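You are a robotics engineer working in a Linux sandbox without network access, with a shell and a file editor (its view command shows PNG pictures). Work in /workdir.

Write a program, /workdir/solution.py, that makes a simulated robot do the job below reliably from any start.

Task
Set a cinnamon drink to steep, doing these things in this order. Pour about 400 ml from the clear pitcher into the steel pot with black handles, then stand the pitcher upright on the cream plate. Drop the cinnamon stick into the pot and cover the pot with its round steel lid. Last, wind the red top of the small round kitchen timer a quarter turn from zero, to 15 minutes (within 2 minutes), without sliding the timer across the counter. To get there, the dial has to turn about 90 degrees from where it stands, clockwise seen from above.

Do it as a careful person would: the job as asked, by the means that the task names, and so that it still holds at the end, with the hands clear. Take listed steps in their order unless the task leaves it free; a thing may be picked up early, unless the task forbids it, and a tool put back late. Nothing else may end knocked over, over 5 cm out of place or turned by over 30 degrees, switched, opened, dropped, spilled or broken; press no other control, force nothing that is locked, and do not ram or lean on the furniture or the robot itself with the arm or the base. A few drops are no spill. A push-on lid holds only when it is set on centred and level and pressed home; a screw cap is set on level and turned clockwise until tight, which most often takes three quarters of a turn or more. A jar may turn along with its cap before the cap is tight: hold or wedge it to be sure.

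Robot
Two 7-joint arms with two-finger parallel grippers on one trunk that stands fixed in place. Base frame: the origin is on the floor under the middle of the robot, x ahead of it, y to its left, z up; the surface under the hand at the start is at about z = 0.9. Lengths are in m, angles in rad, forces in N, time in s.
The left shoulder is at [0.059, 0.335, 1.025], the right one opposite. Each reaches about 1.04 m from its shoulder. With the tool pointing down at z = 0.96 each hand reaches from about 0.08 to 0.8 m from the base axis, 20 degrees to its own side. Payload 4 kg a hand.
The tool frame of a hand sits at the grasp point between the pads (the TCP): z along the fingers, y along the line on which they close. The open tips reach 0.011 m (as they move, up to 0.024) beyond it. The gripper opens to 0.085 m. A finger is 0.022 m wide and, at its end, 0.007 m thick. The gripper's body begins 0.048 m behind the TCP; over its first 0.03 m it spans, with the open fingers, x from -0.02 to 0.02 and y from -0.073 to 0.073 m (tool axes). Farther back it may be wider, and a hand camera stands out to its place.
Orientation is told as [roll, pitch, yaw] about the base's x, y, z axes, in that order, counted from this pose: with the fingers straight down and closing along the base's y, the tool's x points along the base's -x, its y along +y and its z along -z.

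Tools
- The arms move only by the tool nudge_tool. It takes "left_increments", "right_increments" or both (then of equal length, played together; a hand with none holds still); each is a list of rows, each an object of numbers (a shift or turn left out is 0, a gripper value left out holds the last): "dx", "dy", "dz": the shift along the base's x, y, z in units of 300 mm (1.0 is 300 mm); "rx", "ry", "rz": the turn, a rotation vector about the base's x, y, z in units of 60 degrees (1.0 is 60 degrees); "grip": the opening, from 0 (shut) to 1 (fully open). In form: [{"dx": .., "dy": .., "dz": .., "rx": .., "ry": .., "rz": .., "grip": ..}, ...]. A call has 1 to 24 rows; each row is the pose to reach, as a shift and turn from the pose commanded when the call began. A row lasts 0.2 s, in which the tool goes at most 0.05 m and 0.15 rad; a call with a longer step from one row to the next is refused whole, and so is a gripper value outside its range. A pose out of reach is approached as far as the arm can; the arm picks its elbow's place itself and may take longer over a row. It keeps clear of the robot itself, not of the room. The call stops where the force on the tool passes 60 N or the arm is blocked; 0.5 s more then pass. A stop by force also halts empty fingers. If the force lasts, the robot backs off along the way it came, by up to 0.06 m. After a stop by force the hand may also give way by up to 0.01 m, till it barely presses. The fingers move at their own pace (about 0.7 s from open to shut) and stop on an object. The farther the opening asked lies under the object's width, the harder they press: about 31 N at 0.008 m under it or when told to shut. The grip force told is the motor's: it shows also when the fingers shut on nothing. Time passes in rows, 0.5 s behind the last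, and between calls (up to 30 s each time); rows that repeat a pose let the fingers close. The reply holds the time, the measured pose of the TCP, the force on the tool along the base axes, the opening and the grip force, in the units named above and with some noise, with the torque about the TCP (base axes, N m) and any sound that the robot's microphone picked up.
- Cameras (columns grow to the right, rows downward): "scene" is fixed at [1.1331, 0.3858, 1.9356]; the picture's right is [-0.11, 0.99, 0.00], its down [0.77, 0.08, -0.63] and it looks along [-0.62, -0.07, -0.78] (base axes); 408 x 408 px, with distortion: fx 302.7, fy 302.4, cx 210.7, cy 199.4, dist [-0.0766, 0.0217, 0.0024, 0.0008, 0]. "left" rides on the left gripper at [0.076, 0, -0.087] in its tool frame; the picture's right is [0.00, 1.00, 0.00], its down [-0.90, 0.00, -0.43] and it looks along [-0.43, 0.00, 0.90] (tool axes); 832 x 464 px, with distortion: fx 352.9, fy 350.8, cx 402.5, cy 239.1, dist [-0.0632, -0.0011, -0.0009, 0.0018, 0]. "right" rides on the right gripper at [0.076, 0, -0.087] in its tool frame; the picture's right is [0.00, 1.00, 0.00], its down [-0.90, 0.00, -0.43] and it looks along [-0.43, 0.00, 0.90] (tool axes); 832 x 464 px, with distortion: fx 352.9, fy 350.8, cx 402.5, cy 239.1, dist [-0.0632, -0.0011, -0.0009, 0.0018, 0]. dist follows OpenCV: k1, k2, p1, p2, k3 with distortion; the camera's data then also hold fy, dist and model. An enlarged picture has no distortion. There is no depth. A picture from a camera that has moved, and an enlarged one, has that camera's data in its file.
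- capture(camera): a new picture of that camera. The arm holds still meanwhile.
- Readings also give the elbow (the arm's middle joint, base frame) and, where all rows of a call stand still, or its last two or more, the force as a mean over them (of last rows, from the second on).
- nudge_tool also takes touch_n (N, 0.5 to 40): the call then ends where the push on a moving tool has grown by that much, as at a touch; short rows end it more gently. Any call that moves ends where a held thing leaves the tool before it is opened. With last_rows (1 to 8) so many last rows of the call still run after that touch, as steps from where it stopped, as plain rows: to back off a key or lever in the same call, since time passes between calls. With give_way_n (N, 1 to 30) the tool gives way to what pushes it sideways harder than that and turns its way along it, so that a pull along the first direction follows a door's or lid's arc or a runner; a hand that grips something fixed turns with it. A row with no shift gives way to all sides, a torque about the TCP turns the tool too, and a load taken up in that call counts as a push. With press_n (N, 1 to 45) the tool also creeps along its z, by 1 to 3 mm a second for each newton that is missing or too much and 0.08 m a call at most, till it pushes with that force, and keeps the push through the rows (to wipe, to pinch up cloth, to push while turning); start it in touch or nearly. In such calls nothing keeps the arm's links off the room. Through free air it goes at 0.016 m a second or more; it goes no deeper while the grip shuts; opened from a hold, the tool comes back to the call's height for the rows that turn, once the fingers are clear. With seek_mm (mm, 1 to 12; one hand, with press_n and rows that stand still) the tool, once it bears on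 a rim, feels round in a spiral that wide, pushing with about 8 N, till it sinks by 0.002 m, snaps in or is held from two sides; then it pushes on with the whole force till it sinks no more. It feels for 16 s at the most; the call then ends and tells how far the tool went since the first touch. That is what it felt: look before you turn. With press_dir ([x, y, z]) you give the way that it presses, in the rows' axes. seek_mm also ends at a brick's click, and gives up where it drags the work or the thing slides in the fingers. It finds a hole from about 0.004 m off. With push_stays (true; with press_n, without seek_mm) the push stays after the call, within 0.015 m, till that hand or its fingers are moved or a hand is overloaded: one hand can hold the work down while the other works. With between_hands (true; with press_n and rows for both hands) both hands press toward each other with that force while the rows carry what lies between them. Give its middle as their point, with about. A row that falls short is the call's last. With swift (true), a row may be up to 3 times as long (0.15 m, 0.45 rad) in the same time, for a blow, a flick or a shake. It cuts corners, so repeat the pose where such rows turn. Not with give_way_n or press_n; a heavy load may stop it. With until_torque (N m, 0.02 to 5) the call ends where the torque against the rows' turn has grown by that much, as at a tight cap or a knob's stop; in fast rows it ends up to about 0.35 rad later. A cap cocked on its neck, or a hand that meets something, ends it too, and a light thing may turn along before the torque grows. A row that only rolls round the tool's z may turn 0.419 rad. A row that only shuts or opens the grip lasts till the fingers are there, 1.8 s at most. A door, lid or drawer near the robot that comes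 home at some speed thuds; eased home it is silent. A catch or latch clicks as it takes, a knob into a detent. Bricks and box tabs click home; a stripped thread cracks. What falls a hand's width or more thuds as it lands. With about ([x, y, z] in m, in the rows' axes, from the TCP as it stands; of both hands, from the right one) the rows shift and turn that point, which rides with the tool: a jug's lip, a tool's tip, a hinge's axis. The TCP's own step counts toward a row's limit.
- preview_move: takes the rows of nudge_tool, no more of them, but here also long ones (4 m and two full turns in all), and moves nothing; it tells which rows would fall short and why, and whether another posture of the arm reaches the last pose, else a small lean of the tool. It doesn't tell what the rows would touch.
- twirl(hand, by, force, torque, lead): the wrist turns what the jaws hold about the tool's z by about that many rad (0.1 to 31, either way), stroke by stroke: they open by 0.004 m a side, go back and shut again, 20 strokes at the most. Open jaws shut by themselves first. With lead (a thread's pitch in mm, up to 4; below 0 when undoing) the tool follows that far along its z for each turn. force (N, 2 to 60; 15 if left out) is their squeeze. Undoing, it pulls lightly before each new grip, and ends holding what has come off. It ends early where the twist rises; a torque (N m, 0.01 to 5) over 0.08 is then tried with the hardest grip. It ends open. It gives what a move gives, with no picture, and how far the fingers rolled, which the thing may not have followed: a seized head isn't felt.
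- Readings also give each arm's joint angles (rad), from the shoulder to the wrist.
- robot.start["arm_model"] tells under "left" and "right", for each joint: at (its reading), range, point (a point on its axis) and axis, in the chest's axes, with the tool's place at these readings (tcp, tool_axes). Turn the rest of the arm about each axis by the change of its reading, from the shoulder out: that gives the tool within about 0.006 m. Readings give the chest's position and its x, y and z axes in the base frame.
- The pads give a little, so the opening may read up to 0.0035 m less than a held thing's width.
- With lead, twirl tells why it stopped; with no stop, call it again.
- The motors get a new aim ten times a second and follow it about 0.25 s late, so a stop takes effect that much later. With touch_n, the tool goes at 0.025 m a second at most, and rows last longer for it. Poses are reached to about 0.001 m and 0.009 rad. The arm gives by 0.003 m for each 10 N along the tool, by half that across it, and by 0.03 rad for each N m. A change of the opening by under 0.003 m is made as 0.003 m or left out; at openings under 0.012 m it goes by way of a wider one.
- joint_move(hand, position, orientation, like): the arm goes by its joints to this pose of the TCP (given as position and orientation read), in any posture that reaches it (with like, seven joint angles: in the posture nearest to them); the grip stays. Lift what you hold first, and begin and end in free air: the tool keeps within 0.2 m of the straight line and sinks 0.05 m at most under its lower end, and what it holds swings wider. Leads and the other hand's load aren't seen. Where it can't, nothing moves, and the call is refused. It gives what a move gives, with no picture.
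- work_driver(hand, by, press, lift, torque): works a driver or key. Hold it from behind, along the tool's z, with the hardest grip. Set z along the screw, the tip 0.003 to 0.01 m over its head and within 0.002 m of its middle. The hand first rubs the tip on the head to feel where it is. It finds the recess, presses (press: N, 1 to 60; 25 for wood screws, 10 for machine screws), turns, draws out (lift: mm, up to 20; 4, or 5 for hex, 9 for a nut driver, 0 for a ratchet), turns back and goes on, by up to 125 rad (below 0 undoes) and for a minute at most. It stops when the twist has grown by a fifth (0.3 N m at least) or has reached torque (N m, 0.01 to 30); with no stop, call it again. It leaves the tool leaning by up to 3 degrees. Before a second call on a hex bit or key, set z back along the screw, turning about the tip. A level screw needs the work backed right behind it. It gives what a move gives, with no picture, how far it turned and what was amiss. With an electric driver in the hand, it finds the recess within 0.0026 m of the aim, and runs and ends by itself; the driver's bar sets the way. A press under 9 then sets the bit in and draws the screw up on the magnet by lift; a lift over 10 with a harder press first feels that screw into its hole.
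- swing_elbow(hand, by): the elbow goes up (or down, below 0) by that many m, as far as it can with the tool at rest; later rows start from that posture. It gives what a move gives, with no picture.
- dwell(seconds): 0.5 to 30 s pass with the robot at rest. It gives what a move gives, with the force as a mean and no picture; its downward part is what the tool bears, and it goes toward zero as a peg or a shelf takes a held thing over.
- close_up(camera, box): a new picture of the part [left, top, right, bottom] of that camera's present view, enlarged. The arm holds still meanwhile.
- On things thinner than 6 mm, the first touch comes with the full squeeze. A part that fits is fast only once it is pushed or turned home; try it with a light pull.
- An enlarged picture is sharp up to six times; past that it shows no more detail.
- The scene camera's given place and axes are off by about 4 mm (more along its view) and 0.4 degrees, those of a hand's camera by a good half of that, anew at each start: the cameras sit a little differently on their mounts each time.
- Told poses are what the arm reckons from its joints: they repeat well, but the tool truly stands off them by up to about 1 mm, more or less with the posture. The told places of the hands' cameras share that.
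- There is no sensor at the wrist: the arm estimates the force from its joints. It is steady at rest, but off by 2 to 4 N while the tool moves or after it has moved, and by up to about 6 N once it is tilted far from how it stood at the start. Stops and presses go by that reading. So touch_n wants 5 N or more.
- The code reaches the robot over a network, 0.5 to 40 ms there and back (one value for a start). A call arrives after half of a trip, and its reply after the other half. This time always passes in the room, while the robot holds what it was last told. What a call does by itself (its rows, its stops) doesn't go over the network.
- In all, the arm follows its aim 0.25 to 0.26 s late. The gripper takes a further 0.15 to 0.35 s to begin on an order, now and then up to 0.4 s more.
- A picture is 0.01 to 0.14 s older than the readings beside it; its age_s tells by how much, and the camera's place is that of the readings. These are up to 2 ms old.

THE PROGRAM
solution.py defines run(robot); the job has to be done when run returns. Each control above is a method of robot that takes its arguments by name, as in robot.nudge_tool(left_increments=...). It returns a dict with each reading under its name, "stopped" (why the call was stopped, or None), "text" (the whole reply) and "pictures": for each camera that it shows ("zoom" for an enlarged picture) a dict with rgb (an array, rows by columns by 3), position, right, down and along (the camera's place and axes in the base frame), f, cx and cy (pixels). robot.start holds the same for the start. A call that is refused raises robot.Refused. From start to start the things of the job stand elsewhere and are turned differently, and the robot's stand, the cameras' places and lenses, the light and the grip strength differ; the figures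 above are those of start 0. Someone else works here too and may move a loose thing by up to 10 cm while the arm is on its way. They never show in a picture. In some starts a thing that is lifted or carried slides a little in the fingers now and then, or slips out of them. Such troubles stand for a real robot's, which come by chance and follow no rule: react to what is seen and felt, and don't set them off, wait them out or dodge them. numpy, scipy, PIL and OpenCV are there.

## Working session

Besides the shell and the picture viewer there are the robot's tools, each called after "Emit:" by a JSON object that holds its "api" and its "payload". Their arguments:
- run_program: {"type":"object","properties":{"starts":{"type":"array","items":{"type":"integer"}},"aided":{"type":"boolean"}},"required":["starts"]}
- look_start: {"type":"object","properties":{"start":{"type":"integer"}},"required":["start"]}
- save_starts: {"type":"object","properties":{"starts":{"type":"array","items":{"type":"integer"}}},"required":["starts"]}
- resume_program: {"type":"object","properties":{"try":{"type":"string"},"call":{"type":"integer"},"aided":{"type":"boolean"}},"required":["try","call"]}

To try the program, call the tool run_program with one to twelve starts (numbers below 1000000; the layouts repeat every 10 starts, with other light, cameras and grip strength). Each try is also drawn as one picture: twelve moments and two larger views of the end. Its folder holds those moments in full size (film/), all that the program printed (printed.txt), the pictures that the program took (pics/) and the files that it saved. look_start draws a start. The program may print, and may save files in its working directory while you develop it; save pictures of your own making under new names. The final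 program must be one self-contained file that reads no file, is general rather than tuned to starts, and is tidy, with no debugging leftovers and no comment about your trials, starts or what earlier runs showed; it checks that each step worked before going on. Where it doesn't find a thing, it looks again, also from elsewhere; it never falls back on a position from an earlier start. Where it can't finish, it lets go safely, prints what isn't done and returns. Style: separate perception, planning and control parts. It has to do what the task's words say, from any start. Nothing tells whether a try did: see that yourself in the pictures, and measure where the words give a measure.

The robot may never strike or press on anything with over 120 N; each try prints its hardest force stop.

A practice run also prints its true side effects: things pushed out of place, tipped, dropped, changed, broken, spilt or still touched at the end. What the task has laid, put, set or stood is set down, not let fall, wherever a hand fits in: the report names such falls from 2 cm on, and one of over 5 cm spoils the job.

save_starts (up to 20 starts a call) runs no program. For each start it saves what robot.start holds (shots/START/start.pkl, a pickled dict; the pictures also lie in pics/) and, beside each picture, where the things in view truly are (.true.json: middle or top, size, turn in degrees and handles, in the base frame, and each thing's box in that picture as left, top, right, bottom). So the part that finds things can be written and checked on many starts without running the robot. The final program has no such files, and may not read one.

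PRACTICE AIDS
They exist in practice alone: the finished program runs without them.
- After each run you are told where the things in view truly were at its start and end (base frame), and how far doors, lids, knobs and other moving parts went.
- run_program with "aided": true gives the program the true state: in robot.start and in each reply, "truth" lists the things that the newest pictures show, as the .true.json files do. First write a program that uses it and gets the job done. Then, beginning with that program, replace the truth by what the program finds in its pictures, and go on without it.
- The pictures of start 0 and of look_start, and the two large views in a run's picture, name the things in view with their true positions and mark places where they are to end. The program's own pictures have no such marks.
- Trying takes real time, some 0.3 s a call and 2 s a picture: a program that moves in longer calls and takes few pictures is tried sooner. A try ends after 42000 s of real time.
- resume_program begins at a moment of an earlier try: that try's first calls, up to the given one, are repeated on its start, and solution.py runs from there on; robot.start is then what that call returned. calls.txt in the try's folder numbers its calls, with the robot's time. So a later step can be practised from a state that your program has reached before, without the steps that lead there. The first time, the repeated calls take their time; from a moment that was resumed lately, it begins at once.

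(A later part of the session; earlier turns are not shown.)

```bash
cd /workdir && ls && cat mk.sh && wc -l src/*.py && cat src/10_common.py
```

```text
__pycache__
dev
mk.sh
pics
runs
shots
solution.py
src
start0
#!/bin/bash
# mk.sh [dev file] [extra line]: builds solution.py
cd /workdir
if [ -z "$1" ]; then cat src/*.py > solution.py; else (cat src/*.py dev/hook.py; echo "$2"; cat dev/$1.py) > solution.py; fi
python3 -m py_compile solution.py
  150 src/10_common.py
  499 src/20_perception.py
  293 src/30_planning.py
  257 src/35_routes.py
  109 src/40_control.py
   91 src/50_job.py
 1399 total
"""Set a cinnamon drink to steep.

Pour 400 ml from the pitcher into the pot, stand the pitcher on the plate, put the
cinnamon stick into the pot, cover the pot and wind the timer to 15 minutes.

The file has four parts: perception (pictures to places), planning (places to arm
routes), control (routes to robot calls) and the job, which ties them together.
Lengths are in m and angles in rad; a pose is a 4x4 matrix in the base frame.
"""
import copy
from dataclasses import dataclass, field

import cv2
import numpy as np
from scipy.ndimage import maximum_filter1d, median_filter
from scipy.optimize import brentq, least_squares
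from scipy.spatial.transform import Rotation

# ======================================================================================
# The things and the hand
# ======================================================================================

COUNTER_Z = 0.9

PITCHER_HEIGHT = 0.2
PITCHER_FLOOR = 0.004
PITCHER_FOOT_RADIUS, PITCHER_RIM_RADIUS = 0.050, 0.055
PITCHER_WALL = 0.0024
PITCHER_HANDLE_REACH = 0.085

POT_RADIUS, POT_HEIGHT = 0.1055, 0.108
PLATE_RADIUS, PLATE_HEIGHT, PLATE_FLOOR = 0.100, 0.018, 0.004
LID_RADIUS, LID_EDGE, LID_FLANGE, KNOB_RADIUS, KNOB_HEIGHT = 0.106, 0.007, 0.005, 0.014, 0.0345
STICK_LENGTH, STICK_WIDTH, STICK_HEIGHT = 0.080, 0.016, 0.010
TIMER_RADIUS, TIMER_BASE_HEIGHT, TIMER_HEIGHT = 0.031, 0.034, 0.062

FULL_OPENING = 0.085
FINGER_REACH = 0.024
DEG = np.pi / 180


class Trouble(Exception):
    """A step did not go as it should."""


# ======================================================================================
# Geometry
# ======================================================================================

def wrap(angle):
    return (angle + np.pi) % (2 * np.pi) - np.pi


def turn(x=0.0, y=0.0, z=0.0):
    """Poses that only turn, by rotation vectors whose parts may be arrays."""
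    vectors = np.stack(np.broadcast_arrays(x, y, z), -1).astype(float)
    poses = np.tile(np.eye(4), vectors.shape[:-1] + (1, 1))
    matrices = Rotation.from_rotvec(vectors.reshape(-1, 3)).as_matrix()
    poses[..., :3, :3] = matrices.reshape(vectors.shape[:-1] + (3, 3))
    return poses


def shift(x=0.0, y=0.0, z=0.0):
    """Poses that only shift, by amounts that may be arrays."""
    vectors = np.stack(np.broadcast_arrays(x, y, z), -1)
    poses = np.tile(np.eye(4), vectors.shape[:-1] + (1, 1))
    poses[..., :3, 3] = vectors
    return poses


def inverse(pose):
    return np.linalg.inv(pose)


def carry(pose, points):
    """Points (..., n, 3) given in the frame of a pose, in the frame outside it."""
    return points @ np.swapaxes(pose[..., :3, :3], -1, -2) + pose[..., None, :3, 3]


def rotation_vector(matrices):
    vectors = Rotation.from_matrix(matrices[..., :3, :3].reshape(-1, 3, 3)).as_rotvec()
    return vectors.reshape(matrices.shape[:-2] + (3,))


def turn_between(a, b):
    """The rotation vector, in base axes, that takes pose a to pose b."""
    return rotation_vector(b[..., :3, :3] @ np.swapaxes(a[..., :3, :3], -1, -2))


def ring(radius, height, angles):
    angles = np.asarray(angles, float)
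    return np.stack(np.broadcast_arrays(radius * np.cos(angles), radius * np.sin(angles), height), -1)


def all_round(count):
    return np.arange(count) * 2 * np.pi / count


def heading(vector):
    return np.arctan2(vector[..., 1], vector[..., 0])


DOWN = turn(x=np.pi)


@dataclass
class Thing:
    """Where a thing stands: the middle of its foot and the way its handle or length points."""
    x: float
    y: float
    z: float = COUNTER_Z
    yaw: float = 0.0

    @property
    def xy(self):
        return np.array([self.x, self.y])

    @property
    def pose(self):
        return shift(self.x, self.y, self.z) @ turn(z=self.yaw)


@dataclass
class Room:
    """What is known of the counter: the things on it, the wall beside it and places to stand things."""
    things: dict = field(default_factory=dict)
    wall_y: float = np.inf
    spots: np.ndarray = None


def pitcher_radius(height):
    """The outer radius of the pitcher at a height over its foot."""
    return PITCHER_FOOT_RADIUS + (PITCHER_RIM_RADIUS - PITCHER_FOOT_RADIUS) * height / PITCHER_HEIGHT


def volume_under(level, tilt=0.0):
    """Millilitres under a surface that meets the pitcher's lower wall at the given level."""
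    heights = PITCHER_FLOOR + (np.arange(200) + 0.5) / 200 * (level - PITCHER_FLOOR)
    radii = pitcher_radius(heights) - PITCHER_WALL
    edge = pitcher_radius(level) - PITCHER_WALL - (level - heights) / np.tan(max(tilt, 1e-6))
    cut = np.clip(edge / radii, -1, 1)
    areas = radii ** 2 * (np.arccos(cut) - cut * np.sqrt(1 - cut ** 2))
    return 1e6 * areas.mean() * (level - PITCHER_FLOOR)


def tilt_that_keeps(volume):
    """The tilt at which the pitcher holds just this many millilitres."""
    return brentq(lambda tilt: volume_under(PITCHER_HEIGHT, tilt) - max(volume, 5), 1e-3, 88.5 * DEG)
```

```bash
cd /workdir && cat src/30_planning.py src/35_routes.py
```

```text
# ======================================================================================
# Planning
# ======================================================================================

JOINT_MARGIN = 0.06
CLEARANCE, COMFORT = 0.008, 0.05

# For each load, the arches over which it may go: the least height and the most radius of the tool.
ARCHES = {None: [(0, 1), (1.08, 0.6), (1.17, 0.5), (1.25, 0.42)],
          "pitcher": [(0, 1), (1.16, 0.56), (1.22, 0.45)],
          "stick": [(0, 1), (1.0, 0.4), (1.07, 0.55), (1.07, 0.38), (1.18, 0.5)],
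          "lid": [(0, 1), (1.04, 0.4), (1.09, 0.62), (1.09, 0.4), (1.19, 0.58), (1.24, 0.45)]}

MAST = (0.0, 0.0, 0.0, 0.06, 0.0, 1.7)
MAST_HEAD = (0.02, 0.0, 0.0, 0.13, 1.48, 1.7)

# Balls (x, y, z, radius) that cover the hand, in the tool frame.
HAND_BALLS = np.array([
    [0, 0, 0.008, 0.016], [0, 0.03, -0.02, 0.02], [0, -0.03, -0.02, 0.02],
    [0, 0.048, -0.065, 0.027], [0, -0.048, -0.065, 0.027], [0, 0, -0.075, 0.03],
    [0, 0, -0.125, 0.048], [0, 0, -0.185, 0.05], [0, 0, -0.245, 0.05],
    [0.078, 0, -0.105, 0.035], [0.06, 0, -0.165, 0.04]])


def balls(centres, radius):
    centres = np.reshape(centres, (-1, 3))
    return np.column_stack([centres, np.full(len(centres), radius)])


# Balls that cover each thing that is carried, in its own frame.
LOAD_BALLS = {
    "pitcher": np.vstack([
        *(balls([0, 0, height], pitcher_radius(height)) for height in (0.052, 0.083, 0.114, 0.145)),
        balls(ring(0.036, 0.015, all_round(8)), 0.017), balls(ring(0.040, 0.184, all_round(8)), 0.017),
        balls([[PITCHER_HANDLE_REACH, 0, height] for height in (0.06, 0.093, 0.127, 0.16)], 0.014)]),
    "lid": np.vstack([balls(ring(0.094, 0.012, all_round(16)), 0.014), balls([0, 0, 0.02], 0.02)]),
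    "stick": balls([[along, 0, 0.005] for along in (-0.033, 0, 0.033)], 0.009)}


def solids(name, thing):
    """Upright tubes (x, y, inner radius, outer radius, bottom, top) that cover a thing."""
    def tube(along, inner, outer, bottom, top, across=0.0):
        x, y, _ = carry(thing.pose, np.array([[along, across, 0]]))[0]
        return x, y, inner, outer, thing.z + bottom, thing.z + top

    return {
        "pitcher": [tube(0, 0, PITCHER_RIM_RADIUS, 0, PITCHER_HEIGHT), tube(0.07, 0, 0.024, 0.04, 0.176)],
        "pot": [tube(0, POT_RADIUS - 0.004, POT_RADIUS, 0, POT_HEIGHT)] + [
            tube(along, 0, 0.024, 0.075, 0.1, across) for along in (-0.123, 0.123) for across in (-0.018, 0.018)],
        "plate": [tube(0, 0, PLATE_RADIUS, 0, PLATE_HEIGHT)],
        "lid": [tube(0, 0, LID_RADIUS, 0, 0.02), tube(0, 0, KNOB_RADIUS, 0, 0.04)],
        "stick": [tube(along, 0, 0.015, 0, STICK_HEIGHT) for along in (-0.027, 0, 0.027)],
        "timer": [tube(0, 0, TIMER_RADIUS, 0, TIMER_HEIGHT)],
        "disc": [tube(0, 0, 0.062, 0, 0.026)],
        "crock": [tube(0, 0, 0.052, 0, 0.17), tube(0, 0, 0.09, 0.17, 0.22), tube(0, 0, 0.125, 0.22, 0.3)],
    }[name]


class Chain:
    """The kinematics of one arm; every method takes many postures at once."""

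    def __init__(self, start, side):
        model = start["arm_model"][side]
        chest = shift(*start["chest position"])
        chest[:3, :3] = np.transpose(start["chest axes"])
        self.home = np.array(model["at"])
        self.low, self.high = np.transpose(model["range"])
        self.points = carry(chest, np.array(model["point"]))
        axes = np.array(model["axis"]) @ chest[:3, :3].T
        self.axes = axes / np.linalg.norm(axes, axis=1, keepdims=True)
        self.cross = np.cross(np.eye(3), self.axes[:, None])
        tool = shift(*model["tcp"])
        tool[:3, :3] = Rotation.from_matrix(np.transpose(model["tool_axes"])).as_matrix()
        self.tool = chest @ tool
        self.shoulder, elbow, wrist = self.points[1::2]
        self.span = np.linalg.norm(elbow - self.shoulder) + np.linalg.norm(wrist - elbow)
        self.hand_length = np.linalg.norm(self.tool[:3, 3] - wrist)

    def forward(self, q):
        """The tool's pose, and a point and the axis of each joint."""
        frame = np.tile(np.eye(4), (len(q), 1, 1))
        points, axes = np.zeros((2, len(q), 7, 3))
        for j, angle in enumerate((q - self.home).T[:, :, None, None]):
            matrix = frame[:, :3, :3]
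            points[:, j] = matrix @ self.points[j] + frame[:, :3, 3]
            axes[:, j] = matrix @ self.axes[j]
            cross = self.cross[j]
            matrix = matrix @ (np.eye(3) + np.sin(angle) * cross + (1 - np.cos(angle)) * (cross @ cross))
            frame[:, :3, :3] = matrix
            frame[:, :3, 3] = points[:, j] - matrix @ self.points[j]
        return frame @ self.tool, points, axes

    def follow(self, q, poses, rounds=2):
        """The least change of the joints toward the poses, as the robot's own rows make it."""
        for _ in range(rounds):
            tool, points, axes = self.forward(q)
            error = np.hstack([poses[..., :3, 3] - tool[:, :3, 3], 0.3 * turn_between(tool, poses)])
            rates = np.concatenate([np.cross(axes, tool[:, None, :3, 3] - points), 0.3 * axes], 2)
            damped = np.swapaxes(rates, 1, 2) @ rates + 1e-4 * np.eye(6)
            step = (rates @ np.linalg.solve(damped, error[..., None]))[..., 0]
            q = q + step * 0.4 / np.abs(step).max(1, keepdims=True).clip(0.4)
        return q, np.linalg.norm(error, axis=1)

    def margin(self, q):
        return np.minimum(q - self.low, self.high - q)

    def easy_posture(self, pose):
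        """A posture for the pose with the elbow high and every joint far from its ends."""
        seeds = np.random.default_rng(0).uniform(self.low, self.high, (300, 7))
        q, error = self.follow(seeds, pose, 40)
        q = wrap(q)
        ease = self.margin(q).min(1).clip(max=0.4) + 2 * self.forward(q)[1][:, 3, 2]
        ease -= 0.1 * np.abs(q[:, [2, 4]]).sum(1)
        usable = (error < 1e-3) & (self.margin(q).min(1) > 0)
        return q[np.where(usable, ease, -np.inf).argmax()] if usable.any() else None

    def body(self, q):
        """Balls that cover the arm and its hand."""
        tool, points, _ = self.forward(q)
        shoulder, elbow, wrist = points[:, 1], points[:, 3], points[:, 5]
        links = [a + (b - a) * part for a, b in ((shoulder, elbow), (elbow, wrist))
                 for part in (0.25, 0.5, 0.75, 1.0)]
        centres = np.concatenate([np.stack(links, 1), carry(tool, HAND_BALLS[:, :3])], 1)
        return centres, np.r_[np.full(len(links), 0.058), HAND_BALLS[:, 3]]

    def to_polar(self, poses):
        """Poses as radius, bearing, height, twist and swing about the shoulder."""
        out = poses[..., :2, 3] - self.shoulder[:2]
        upright = poses @ DOWN
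        twist = np.arctan2(upright[..., 1, 0] - upright[..., 0, 1], upright[..., 0, 0] + upright[..., 1, 1])
        swing = rotation_vector(turn(z=-twist) @ upright)
        return np.stack([np.linalg.norm(out, axis=-1), heading(out), poses[..., 2, 3],
                         wrap(twist - heading(out)), swing[..., 0], swing[..., 1]], -1)

    def from_polar(self, polar):
        radius, bearing, height, twist, swing_x, swing_y = np.moveaxis(polar, -1, 0)
        place = shift(self.shoulder[0] + radius * np.cos(bearing),
                      self.shoulder[1] + radius * np.sin(bearing), height)
        return place @ turn(z=twist + bearing) @ turn(swing_x, swing_y) @ DOWN

    def eased(self, poses, lean):
        """The poses turned about the TCP so that the hand leans back toward its shoulder."""
        bearing = heading(poses[..., :2, 3] - self.shoulder[:2])
        leaning = turn(lean * np.sin(bearing), -lean * np.cos(bearing)) @ poses
        leaning[..., :3, 3] = poses[..., :3, 3]
        return leaning

    @staticmethod
    def extent(a, b):
        """About how far the tool goes and turns between two polar poses."""
        change = b - a
        sweep = np.maximum(a[..., 0], b[..., 0]) * change[..., 1]
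        way = np.sqrt(change[..., 0] ** 2 + sweep ** 2 + change[..., 2] ** 2)
        swing = np.linalg.norm(change[..., 4:], axis=-1)
        return way, np.hypot(change[..., 1] + change[..., 3], swing) + 0.2 * swing


class Search:
    """Many routes for one arm, grown leg by leg; those that fail are dropped on the way.

    Each route has a value under each name in `choice`: what was chosen for it by `branch`
    and whatever is stored with `note`.
    """

    def __init__(self, chain, q, pose, room, others):
        self.chain, self.room = chain, room
        self.fixed = [MAST, MAST_HEAD] + [(x, y, 0, r + 0.02, z - r, z + r) for x, y, z, r in others]
        self.load = None
        self.choice = {"q": q[None], "keys": chain.to_polar(pose)[None, None], "cost": np.zeros(1)}

    def __getitem__(self, name):
        return self.choice[name]

    def __len__(self):
        return len(self["cost"])

    def note(self, **values):
        self.choice.update(values)

    def select(self, rows):
        self.choice = {name: values[rows] for name, values in self.choice.items()}

    def branch(self, **options):
        for name, values in options.items():
            count = len(self)
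            self.select(np.repeat(np.arange(count), len(values)))
            self.choice[name] = np.array(values)[np.tile(np.arange(len(values)), count)]

    def charge(self, cost):
        self.choice["cost"] = self["cost"] + cost

    def hold(self, name, grip):
        """From here on the hand carries a thing; grip is the tool's pose in its frame."""
        self.load = name
        self.note(grip=np.broadcast_to(grip, (len(self), 4, 4)))

    def mark(self, name):
        """Remember under a name how many key poses the routes have so far."""
        self.note(**{name: np.full(len(self), self["keys"].shape[1])})

    def rule_out(self, poses, touching=()):
        """Drop the routes for which these poses are plainly too far or not free."""
        wrist = carry(poses, np.array([[0, 0, -self.chain.hand_length]]))[:, 0]
        slack = self.chain.span - np.linalg.norm(wrist - self.chain.shoulder, axis=1)
        room = self._clearance(carry(poses, HAND_BALLS[:, :3]), HAND_BALLS[:, 3], poses, touching)
        self.charge(0.5 * (1 - slack / 0.05).clip(0) + 0.3 * (1 - room / COMFORT).clip(0))
        self.select((slack > 0) & (room > CLEARANCE))

    def go(self, poses, touching=(), comfort=COMFORT):
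        """One short leg to these poses; the things named in `touching` are no obstacles on it."""
        if len(self):
            self.note(goal=self.chain.to_polar(np.broadcast_to(poses, (len(self), 4, 4))))
            self.select(np.abs(self["goal"][:, 3] - self["keys"][:, -1, 3]) < np.pi)
            self._leg(self["goal"], touching, comfort)

    def travel(self, poses):
        """Legs to these poses, over the best of some arches."""
        if not len(self):
            return
        self.note(goal=self.chain.to_polar(np.broadcast_to(poses, (len(self), 4, 4))),
                  origin=self["keys"][:, -1], parent=np.arange(len(self)))
        self.branch(arch=ARCHES[self.load])
        for part in (0.15, 0.85):
            via = self["origin"] + part * (self["goal"] - self["origin"])
            via[:, 2] = np.maximum(via[:, 2], self["arch"][:, 0])
            via[:, 0] = np.minimum(via[:, 0], self["arch"][:, 1])
            self._leg(via)
        self._leg(self["goal"])
        self.select(np.argsort(self["cost"]))
        self.select(np.unique(self["parent"], return_index=True)[1])

    def in_batches(self, add, size=48):
        """Let `add` go on with the cheapest routes, and with dearer ones only if those all fail."""
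        self.select(np.argsort(self["cost"]))
        choice, load, count, first = self.choice, self.load, len(self), 0
        while first < count:
            self.choice, self.load = choice, load
            self.select(slice(first, first + size))
            add(self)
            if len(self):
                return
            first, size = first + size, 2 * size

    def best(self):
        """The values of the cheapest route, or None."""
        if len(self):
            row = self["cost"].argmin()
            return {name: values[row] for name, values in self.choice.items()}
        return None

    def _leg(self, goal, touching=(), comfort=COMFORT):
        if not len(self):
            return
        least = CLEARANCE
        if self["keys"].shape[1] == 1:
            tool = self.chain.from_polar(self["keys"][:, 0])
            least = min(least, self._clearance(*self.chain.body(self["q"]), tool, touching).min() - 0.002)
        self.note(keys=np.concatenate([self["keys"], goal[:, None]], 1), worry=np.zeros(len(self)))
        way, angle = self.chain.extent(self["keys"][:, -2], goal)
        steps = int(max(way.max() / 0.035, angle.max() / 0.2)) + 1
        for part in np.arange(1, steps + 1) / steps:
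            start, end = self["keys"][:, -2], self["keys"][:, -1]
            poses = self.chain.from_polar(start + part * (end - start))
            q, error = self.chain.follow(self["q"], poses, 3)
            room = self._clearance(*self.chain.body(q), poses, touching)
            margin = self.chain.margin(q)
            worry = (2 * (1 - room / comfort).clip(0) ** 2 + 3 * (1 - margin.min(1) / 0.4).clip(0) ** 2
                     + 2 * (1 - margin[:, 3] / 0.6).clip(0) ** 2 + (1 - np.abs(q[:, 5]) / 0.4).clip(0))
            self.charge(0.08 * np.linalg.norm(q - self["q"], axis=1))
            self.note(q=q, worry=np.maximum(self["worry"], worry))
            self.select((error < 2e-3) & (margin.min(1) > JOINT_MARGIN) & (room > least))
            if not len(self):
                return
        self.charge(0.5 * self["worry"])

    def _clearance(self, centres, radii, poses, touching):
        tubes = self.fixed + [tube for name, thing in self.room.things.items()
                              if name != self.load and name not in touching for tube in solids(name, thing)]
        if self.load:
            load = LOAD_BALLS[self.load]
            centres = np.concatenate([centres, carry(poses @ inverse(self["grip"]), load[:, :3])], 1)
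            radii = np.r_[radii, load[:, 3]]
        gap = self.room.wall_y - 0.015 - centres[..., 1]
        if "counter" not in touching:
            gap = np.minimum(gap, centres[..., 2] - COUNTER_Z)
        x, y, z = np.moveaxis(centres.astype(np.float32), -1, 0)
        for tube_x, tube_y, inner, outer, bottom, top in np.array(tubes, np.float32):
            out = np.hypot(x - tube_x, y - tube_y)
            beside = np.maximum(out - outer, inner - out).clip(0)
            gap = np.minimum(gap, np.hypot(beside, np.maximum(z - top, bottom - z).clip(0)))
        return (gap - radii).min(1, initial=np.inf)


# --- Grips, and the legs that take things up and set them down -------------------------

HOVER = {"pitcher": 0.065, "stick": 0.055, "lid": 0.055, "timer": 0.05}
LIFT = 0.04
RIM_GRIP_DEPTH = 0.027
DIAL_GRIP_HEIGHT = 0.058
DROP_HEIGHT = 0.026


def rim_grip(around, side, lean):
    """The tool in the pitcher's frame, pinching the wall at an angle from the handle."""
    height = PITCHER_HEIGHT - RIM_GRIP_DEPTH
    wall = turn(z=around) @ shift(pitcher_radius(height) - PITCHER_WALL / 2, 0, height)
    return wall @ turn(z=side * np.pi / 2) @ DOWN @ turn(y=lean)


def knob_grip(around, lean):
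    """The tool in the lid's frame, with the knob between the middles of the pads."""
    return turn(z=around) @ shift(z=KNOB_HEIGHT) @ DOWN @ turn(y=lean) @ shift(0.003, 0, -0.013)


def stick_grip(around, lean):
    """The tool in the stick's frame, with the fingertips just off the counter."""
    lowest = FINGER_REACH * np.cos(lean) + 0.011 * np.abs(np.sin(lean))
    return turn(z=around) @ shift(-0.02 * np.sin(lean), 0, lowest + 0.002) @ DOWN @ turn(y=lean)


def add_grips(search, name, leans):
    """Branch into the grips on a thing, with the hand leaning by the given degrees."""
    search.branch(lean=np.array(leans) * DEG)
    search.charge(np.abs(search["lean"]))
    if name == "pitcher":
        search.branch(around=np.array([-110, -85, -60, -40, 40, 60, 85, 110]) * DEG, side=(-1, 1))
        search.note(grip=rim_grip(search["around"], search["side"], search["lean"]))
    elif name == "lid":
        search.branch(around=all_round(18))
        search.note(grip=knob_grip(search["around"], search["lean"]))
    else:
        search.branch(around=(0, np.pi))
        search.note(grip=stick_grip(search["around"], search["lean"]))


def add_approach(search, name):
    """Legs to the grip noted in the search, coming in along the fingers."""
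    def hover():
        return search.room.things[name].pose @ search["grip"] @ shift(z=-HOVER[name])

    search.rule_out(hover())
    search.travel(hover())
    search.mark("over")
    search.go(search.room.things[name].pose @ search["grip"], (name, "counter"), 0.025)


def add_pick(search, name, leans):
    add_grips(search, name, leans)
    add_approach(search, name)
    search.hold(name, search["grip"])
    search.go(shift(z=LIFT) @ search.room.things[name].pose @ search["grip"], ("counter", "pot"), 0.025)
    search.select(np.argsort(search["cost"])[:10])


def withdrawn(chain, poses, name, ease):
    """Where the open hand goes after it has let go of a thing."""
    return chain.eased(poses @ shift(z=-HOVER[name]), 1.5 * ease)


def add_put(search, spots, onto):
    """Legs that set the load down on one of the spots, turned in whichever way suits."""
    name, chain = search.load, search.chain

    def over():
        return chain.eased(shift(z=LIFT - 0.008) @ search["put"], search["ease"])

    def legs(search):
        search.travel(over())
        search.mark("over_spot")
        for height in (0.008, -0.008):
            search.go(shift(z=height) @ search["put"], (onto, "counter"), 0.025)
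        search.load = None
        search.go(withdrawn(chain, search["put"], name, search["ease"]), (name, onto, "counter"), 0.025)

    if not len(search):
        return
    search.branch(spot=spots, put_yaw=all_round(18), ease=(0, 8 * DEG) if name == "pitcher" else (0,))
    search.charge(2 * search["ease"])
    search.note(put=shift(*search["spot"].T) @ turn(z=search["put_yaw"]) @ search["grip"])
    search.rule_out(search["put"], (onto, "counter"))
    search.rule_out(over())
    search.charge(0.1 * np.abs(chain.to_polar(search["put"])[:, 3] - search["keys"][:, -1, 3]))
    search.in_batches(legs)


def seat(room, onto):
    """Where the pitcher's foot comes to lie on the plate, or the lid's on the pot."""
    thing = room.things[onto]
    return thing.x, thing.y, thing.z + (PLATE_FLOOR if onto == "plate" else POT_HEIGHT - LID_FLANGE)


def spare_spots(room, chain):
    """Free places on the counter that lie well within an arm's reach."""
    reach = np.linalg.norm(room.spots[:, :2] - chain.shoulder[:2], axis=1)
    return room.spots[np.argsort(np.abs(reach - 0.43))[::2][:40]]


def add_drop(search):
    """Legs that bring the stick low into the pot, where it is let go."""
    pot, chain = search.room.things["pot"], search.chain

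    def over():
        return shift(z=POT_HEIGHT) @ search["drop"]

    def legs(search):
        search.travel(over())
        search.mark("over_spot")
        search.go(search["drop"], comfort=0.03)

    if not len(search):
        return
    search.branch(twist=all_round(12), ease=np.array([0, 12, 24, 36]) * DEG, back=(0.0, 0.025))
    poses = shift(pot.x, pot.y) @ turn(z=search["twist"]) @ shift(-search["back"]) @ DOWN
    poses = chain.eased(poses, search["ease"])
    lowest = carry(poses @ inverse(search["grip"]), LOAD_BALLS["stick"][:, :3])[..., 2].min(1) - STICK_HEIGHT / 2
    search.note(drop=shift(z=pot.z + DROP_HEIGHT - lowest) @ poses)
    search.charge(search["ease"] + 0.1 * np.abs(chain.to_polar(poses)[:, 3] - search["keys"][:, -1, 3]))
    search.rule_out(search["drop"])
    search.rule_out(over())
    search.in_batches(legs)


# --- Pouring ---------------------------------------------------------------------------

POT_CREST = np.vstack([ring(POT_RADIUS, POT_HEIGHT, all_round(48)),
                       *([[end * 0.143, across, 0.1] for across in (-0.03, 0, 0.03)] for end in (-1, 1))])
OVERHANG, POUR_GAP = 0.06, 0.009
WAIT_TILT, WAIT_RISE = 10 * DEG, 0.01
ROW_TIME = 0.2

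# The flow over the lip in ml/s is this times the square of the drink's head in m.
WEIR = 1.05e6
# The held pitcher tilts this much farther than the hand that holds it.
SAG = 1.0 * DEG


def pour_tilts(volume, amount):
    """The pitcher's tilt, row by row, that pours an amount in one full stream and cuts it off:
    a thin trickle splashes more."""
    table = np.arange(20, 89) * DEG
    kept = [volume_under(PITCHER_HEIGHT, tilt) for tilt in table]
    brink = tilt_that_keeps(volume)

    def tilts(peak):
        wait = brink - WAIT_TILT
        return np.r_[wait + WAIT_TILT * np.array([0.1, 0.35, 0.65, 0.9]), np.linspace(brink, peak, 9)[1:],
                     [peak] * 4, peak + (wait - peak) * np.array([0.1, 0.3, 0.5, 0.68, 0.84, 0.95, 1])]

    def poured(peak):
        left, rows = volume, tilts(peak)
        for tilt in np.interp(np.arange(0, len(rows) - 1, 0.1), np.arange(len(rows)), rows):
            surface = 0.95e6 * np.pi * PITCHER_FOOT_RADIUS ** 2 / np.cos(min(tilt, 63 * DEG))
            head = max(left - np.interp(tilt, table, kept), 0) / surface
            left -= WEIR * head ** 2 * 0.1 * ROW_TIME
        return volume - left

    peaks = np.arange(brink, 95 * DEG, 1.5 * DEG)
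    return tilts(np.interp(amount, [poured(peak) for peak in peaks], peaks))


def pour_pose(pot, grip, way, aside, tilt):
    """The tool's pose with the pitcher tilted toward `way`, its lip as low over the pot as can be."""
    spot = shift(pot.x, pot.y) @ turn(z=way) @ shift(OVERHANG - np.sqrt(POT_RADIUS ** 2 - aside ** 2), aside)
    ahead, across, height = np.moveaxis(carry(inverse(spot) @ pot.pose, POT_CREST), -1, 0)
    sine, cosine = np.sin(tilt)[..., None], np.cos(tilt)[..., None]
    bulge = PITCHER_RIM_RADIUS - np.sqrt((PITCHER_RIM_RADIUS ** 2 - across ** 2).clip(0))
    over_pot = np.maximum(height + (POUR_GAP - bulge - ahead * cosine) / sine, pot.z + POT_HEIGHT + POUR_GAP)
    over_counter = COUNTER_Z + 2 * POUR_GAP + PITCHER_HEIGHT * cosine
    beneath = (ahead < 0) & (np.abs(across) < PITCHER_RIM_RADIUS)
    lip = shift(z=np.maximum(beneath * over_pot, over_counter).max(-1)) @ spot @ turn(y=tilt)
    lip_side = heading(-grip[..., :2, 3])
    return lip @ shift(-PITCHER_RIM_RADIUS, 0, -PITCHER_HEIGHT) @ turn(z=-lip_side) @ grip


def pour_poses(pot, route, tilts):
    """The tool's poses for a pour; while nothing flows, the pitcher keeps farther off the pot."""
    rise = WAIT_RISE * (1 - (tilts - tilts[-1]) / WAIT_TILT).clip(0)
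    return shift(z=rise) @ pour_pose(pot, route["grip"], route["way"], route["aside"], tilts)


def add_pour(search, tilts):
    """Legs that bring the pitcher to the pot by way of a gate and tilt it as far as need be."""
    def pose(tilt, rise=0.0):
        return shift(z=rise) @ pour_pose(search.room.things["pot"], search["grip"], search["way"],
                                         search["aside"], tilt)

    def legs(search):
        search.branch(entry=[(-0.09, 0, 0.01), (-0.03, 0.12, 0.0), (-0.03, -0.12, 0.0), (0.03, 0, 0.04)])
        facing = turn(z=search["way"])
        search.note(gate=facing @ shift(*search["entry"].T) @ inverse(facing) @ pose(first, WAIT_RISE))
        search.rule_out(search["gate"])
        search.travel(search["gate"])
        search.mark("at_gate")
        search.go(pose(first, WAIT_RISE), comfort=0.025)
        for tilt in np.linspace(first, last, 4)[1:]:
            search.go(pose(tilt), ("pot", "counter"), 0.025)

    if not len(search):
        return
    first, last = tilts[-1], tilts.max() + 2 * DEG
    search.branch(way=all_round(72), aside=(-0.05, -0.03, 0.0, 0.03, 0.05))
    search.charge(500 * search["aside"] ** 2)
    search.rule_out(pose(first, WAIT_RISE), ("pot",))
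    search.rule_out(pose(last), ("pot",))
    search.charge(30 * ((pose(last) @ inverse(search["grip"]))[:, 2, 3] - 1))
    search.charge(0.2 * np.abs(search.chain.to_polar(pose(first))[:, 3]))
    search.in_batches(legs, 100)


# --- The timer and the lookouts --------------------------------------------------------

def add_wind(search, angle):
    """Legs that take the dial from above and turn it clockwise by an angle."""
    search.branch(around=all_round(24))
    search.note(grip=turn(z=search["around"]) @ shift(z=DIAL_GRIP_HEIGHT) @ DOWN)
    add_approach(search, "timer")
    for rise in (0, HOVER["timer"]):
        turned = search.room.things["timer"].pose @ turn(z=-angle) @ search["grip"]
        search.go(shift(z=rise) @ turned, ("timer", "counter"), 0.025)


def add_dial_look(search, bearings, costs):
    """Legs to a pose from which the camera sees the timer's side at one of the bearings."""
    timer = search.room.things["timer"]
    search.branch(bearing=bearings)
    search.charge(costs)
    search.travel(shift(timer.x, timer.y, timer.z) @ turn(z=search["bearing"]) @ shift(0.055, 0, 0.108) @ DOWN)


def lookout(chain, radius, bearing, height, twist, lean):
    """A tool pose over the counter, leaning back toward the shoulder; angles in degrees."""
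    return chain.eased(chain.from_polar(np.array([radius, bearing * DEG, height, twist * DEG, 0, 0])), lean * DEG)


LOOKOUTS = {
    "right": [(0.45, 45, 1.27, 45, 15), (0.45, 25, 1.27, 0, 28), (0.45, 12, 1.27, -75, 12)],
    "left": [(0.45, 30, 1.28, 0, 40), (0.45, 27, 1.27, -70, 22), (0.42, -35, 1.27, 0, 25),
             (0.42, -10, 1.27, 75, 12)]}
MORE_LOOKOUTS = {
    "right": [(0.55, 50, 1.24, 0, 30), (0.33, 20, 1.22, 0, 5), (0.55, 5, 1.2, 30, 25)],
    "left": [(0.52, 45, 1.27, 0, 25), (0.3, -20, 1.27, 0, 5), (0.55, -15, 1.24, -20, 30)]}


def rest_pose(chain, side):
    """Where an arm waits, out of the other's way and with its camera on the counter."""
    if side == "right":
        return lookout(chain, 0.37, -5, 1.28, 52, 0) @ turn(y=62 * DEG)
    return lookout(chain, 0.42, 25, 1.28, 0, 30)
```

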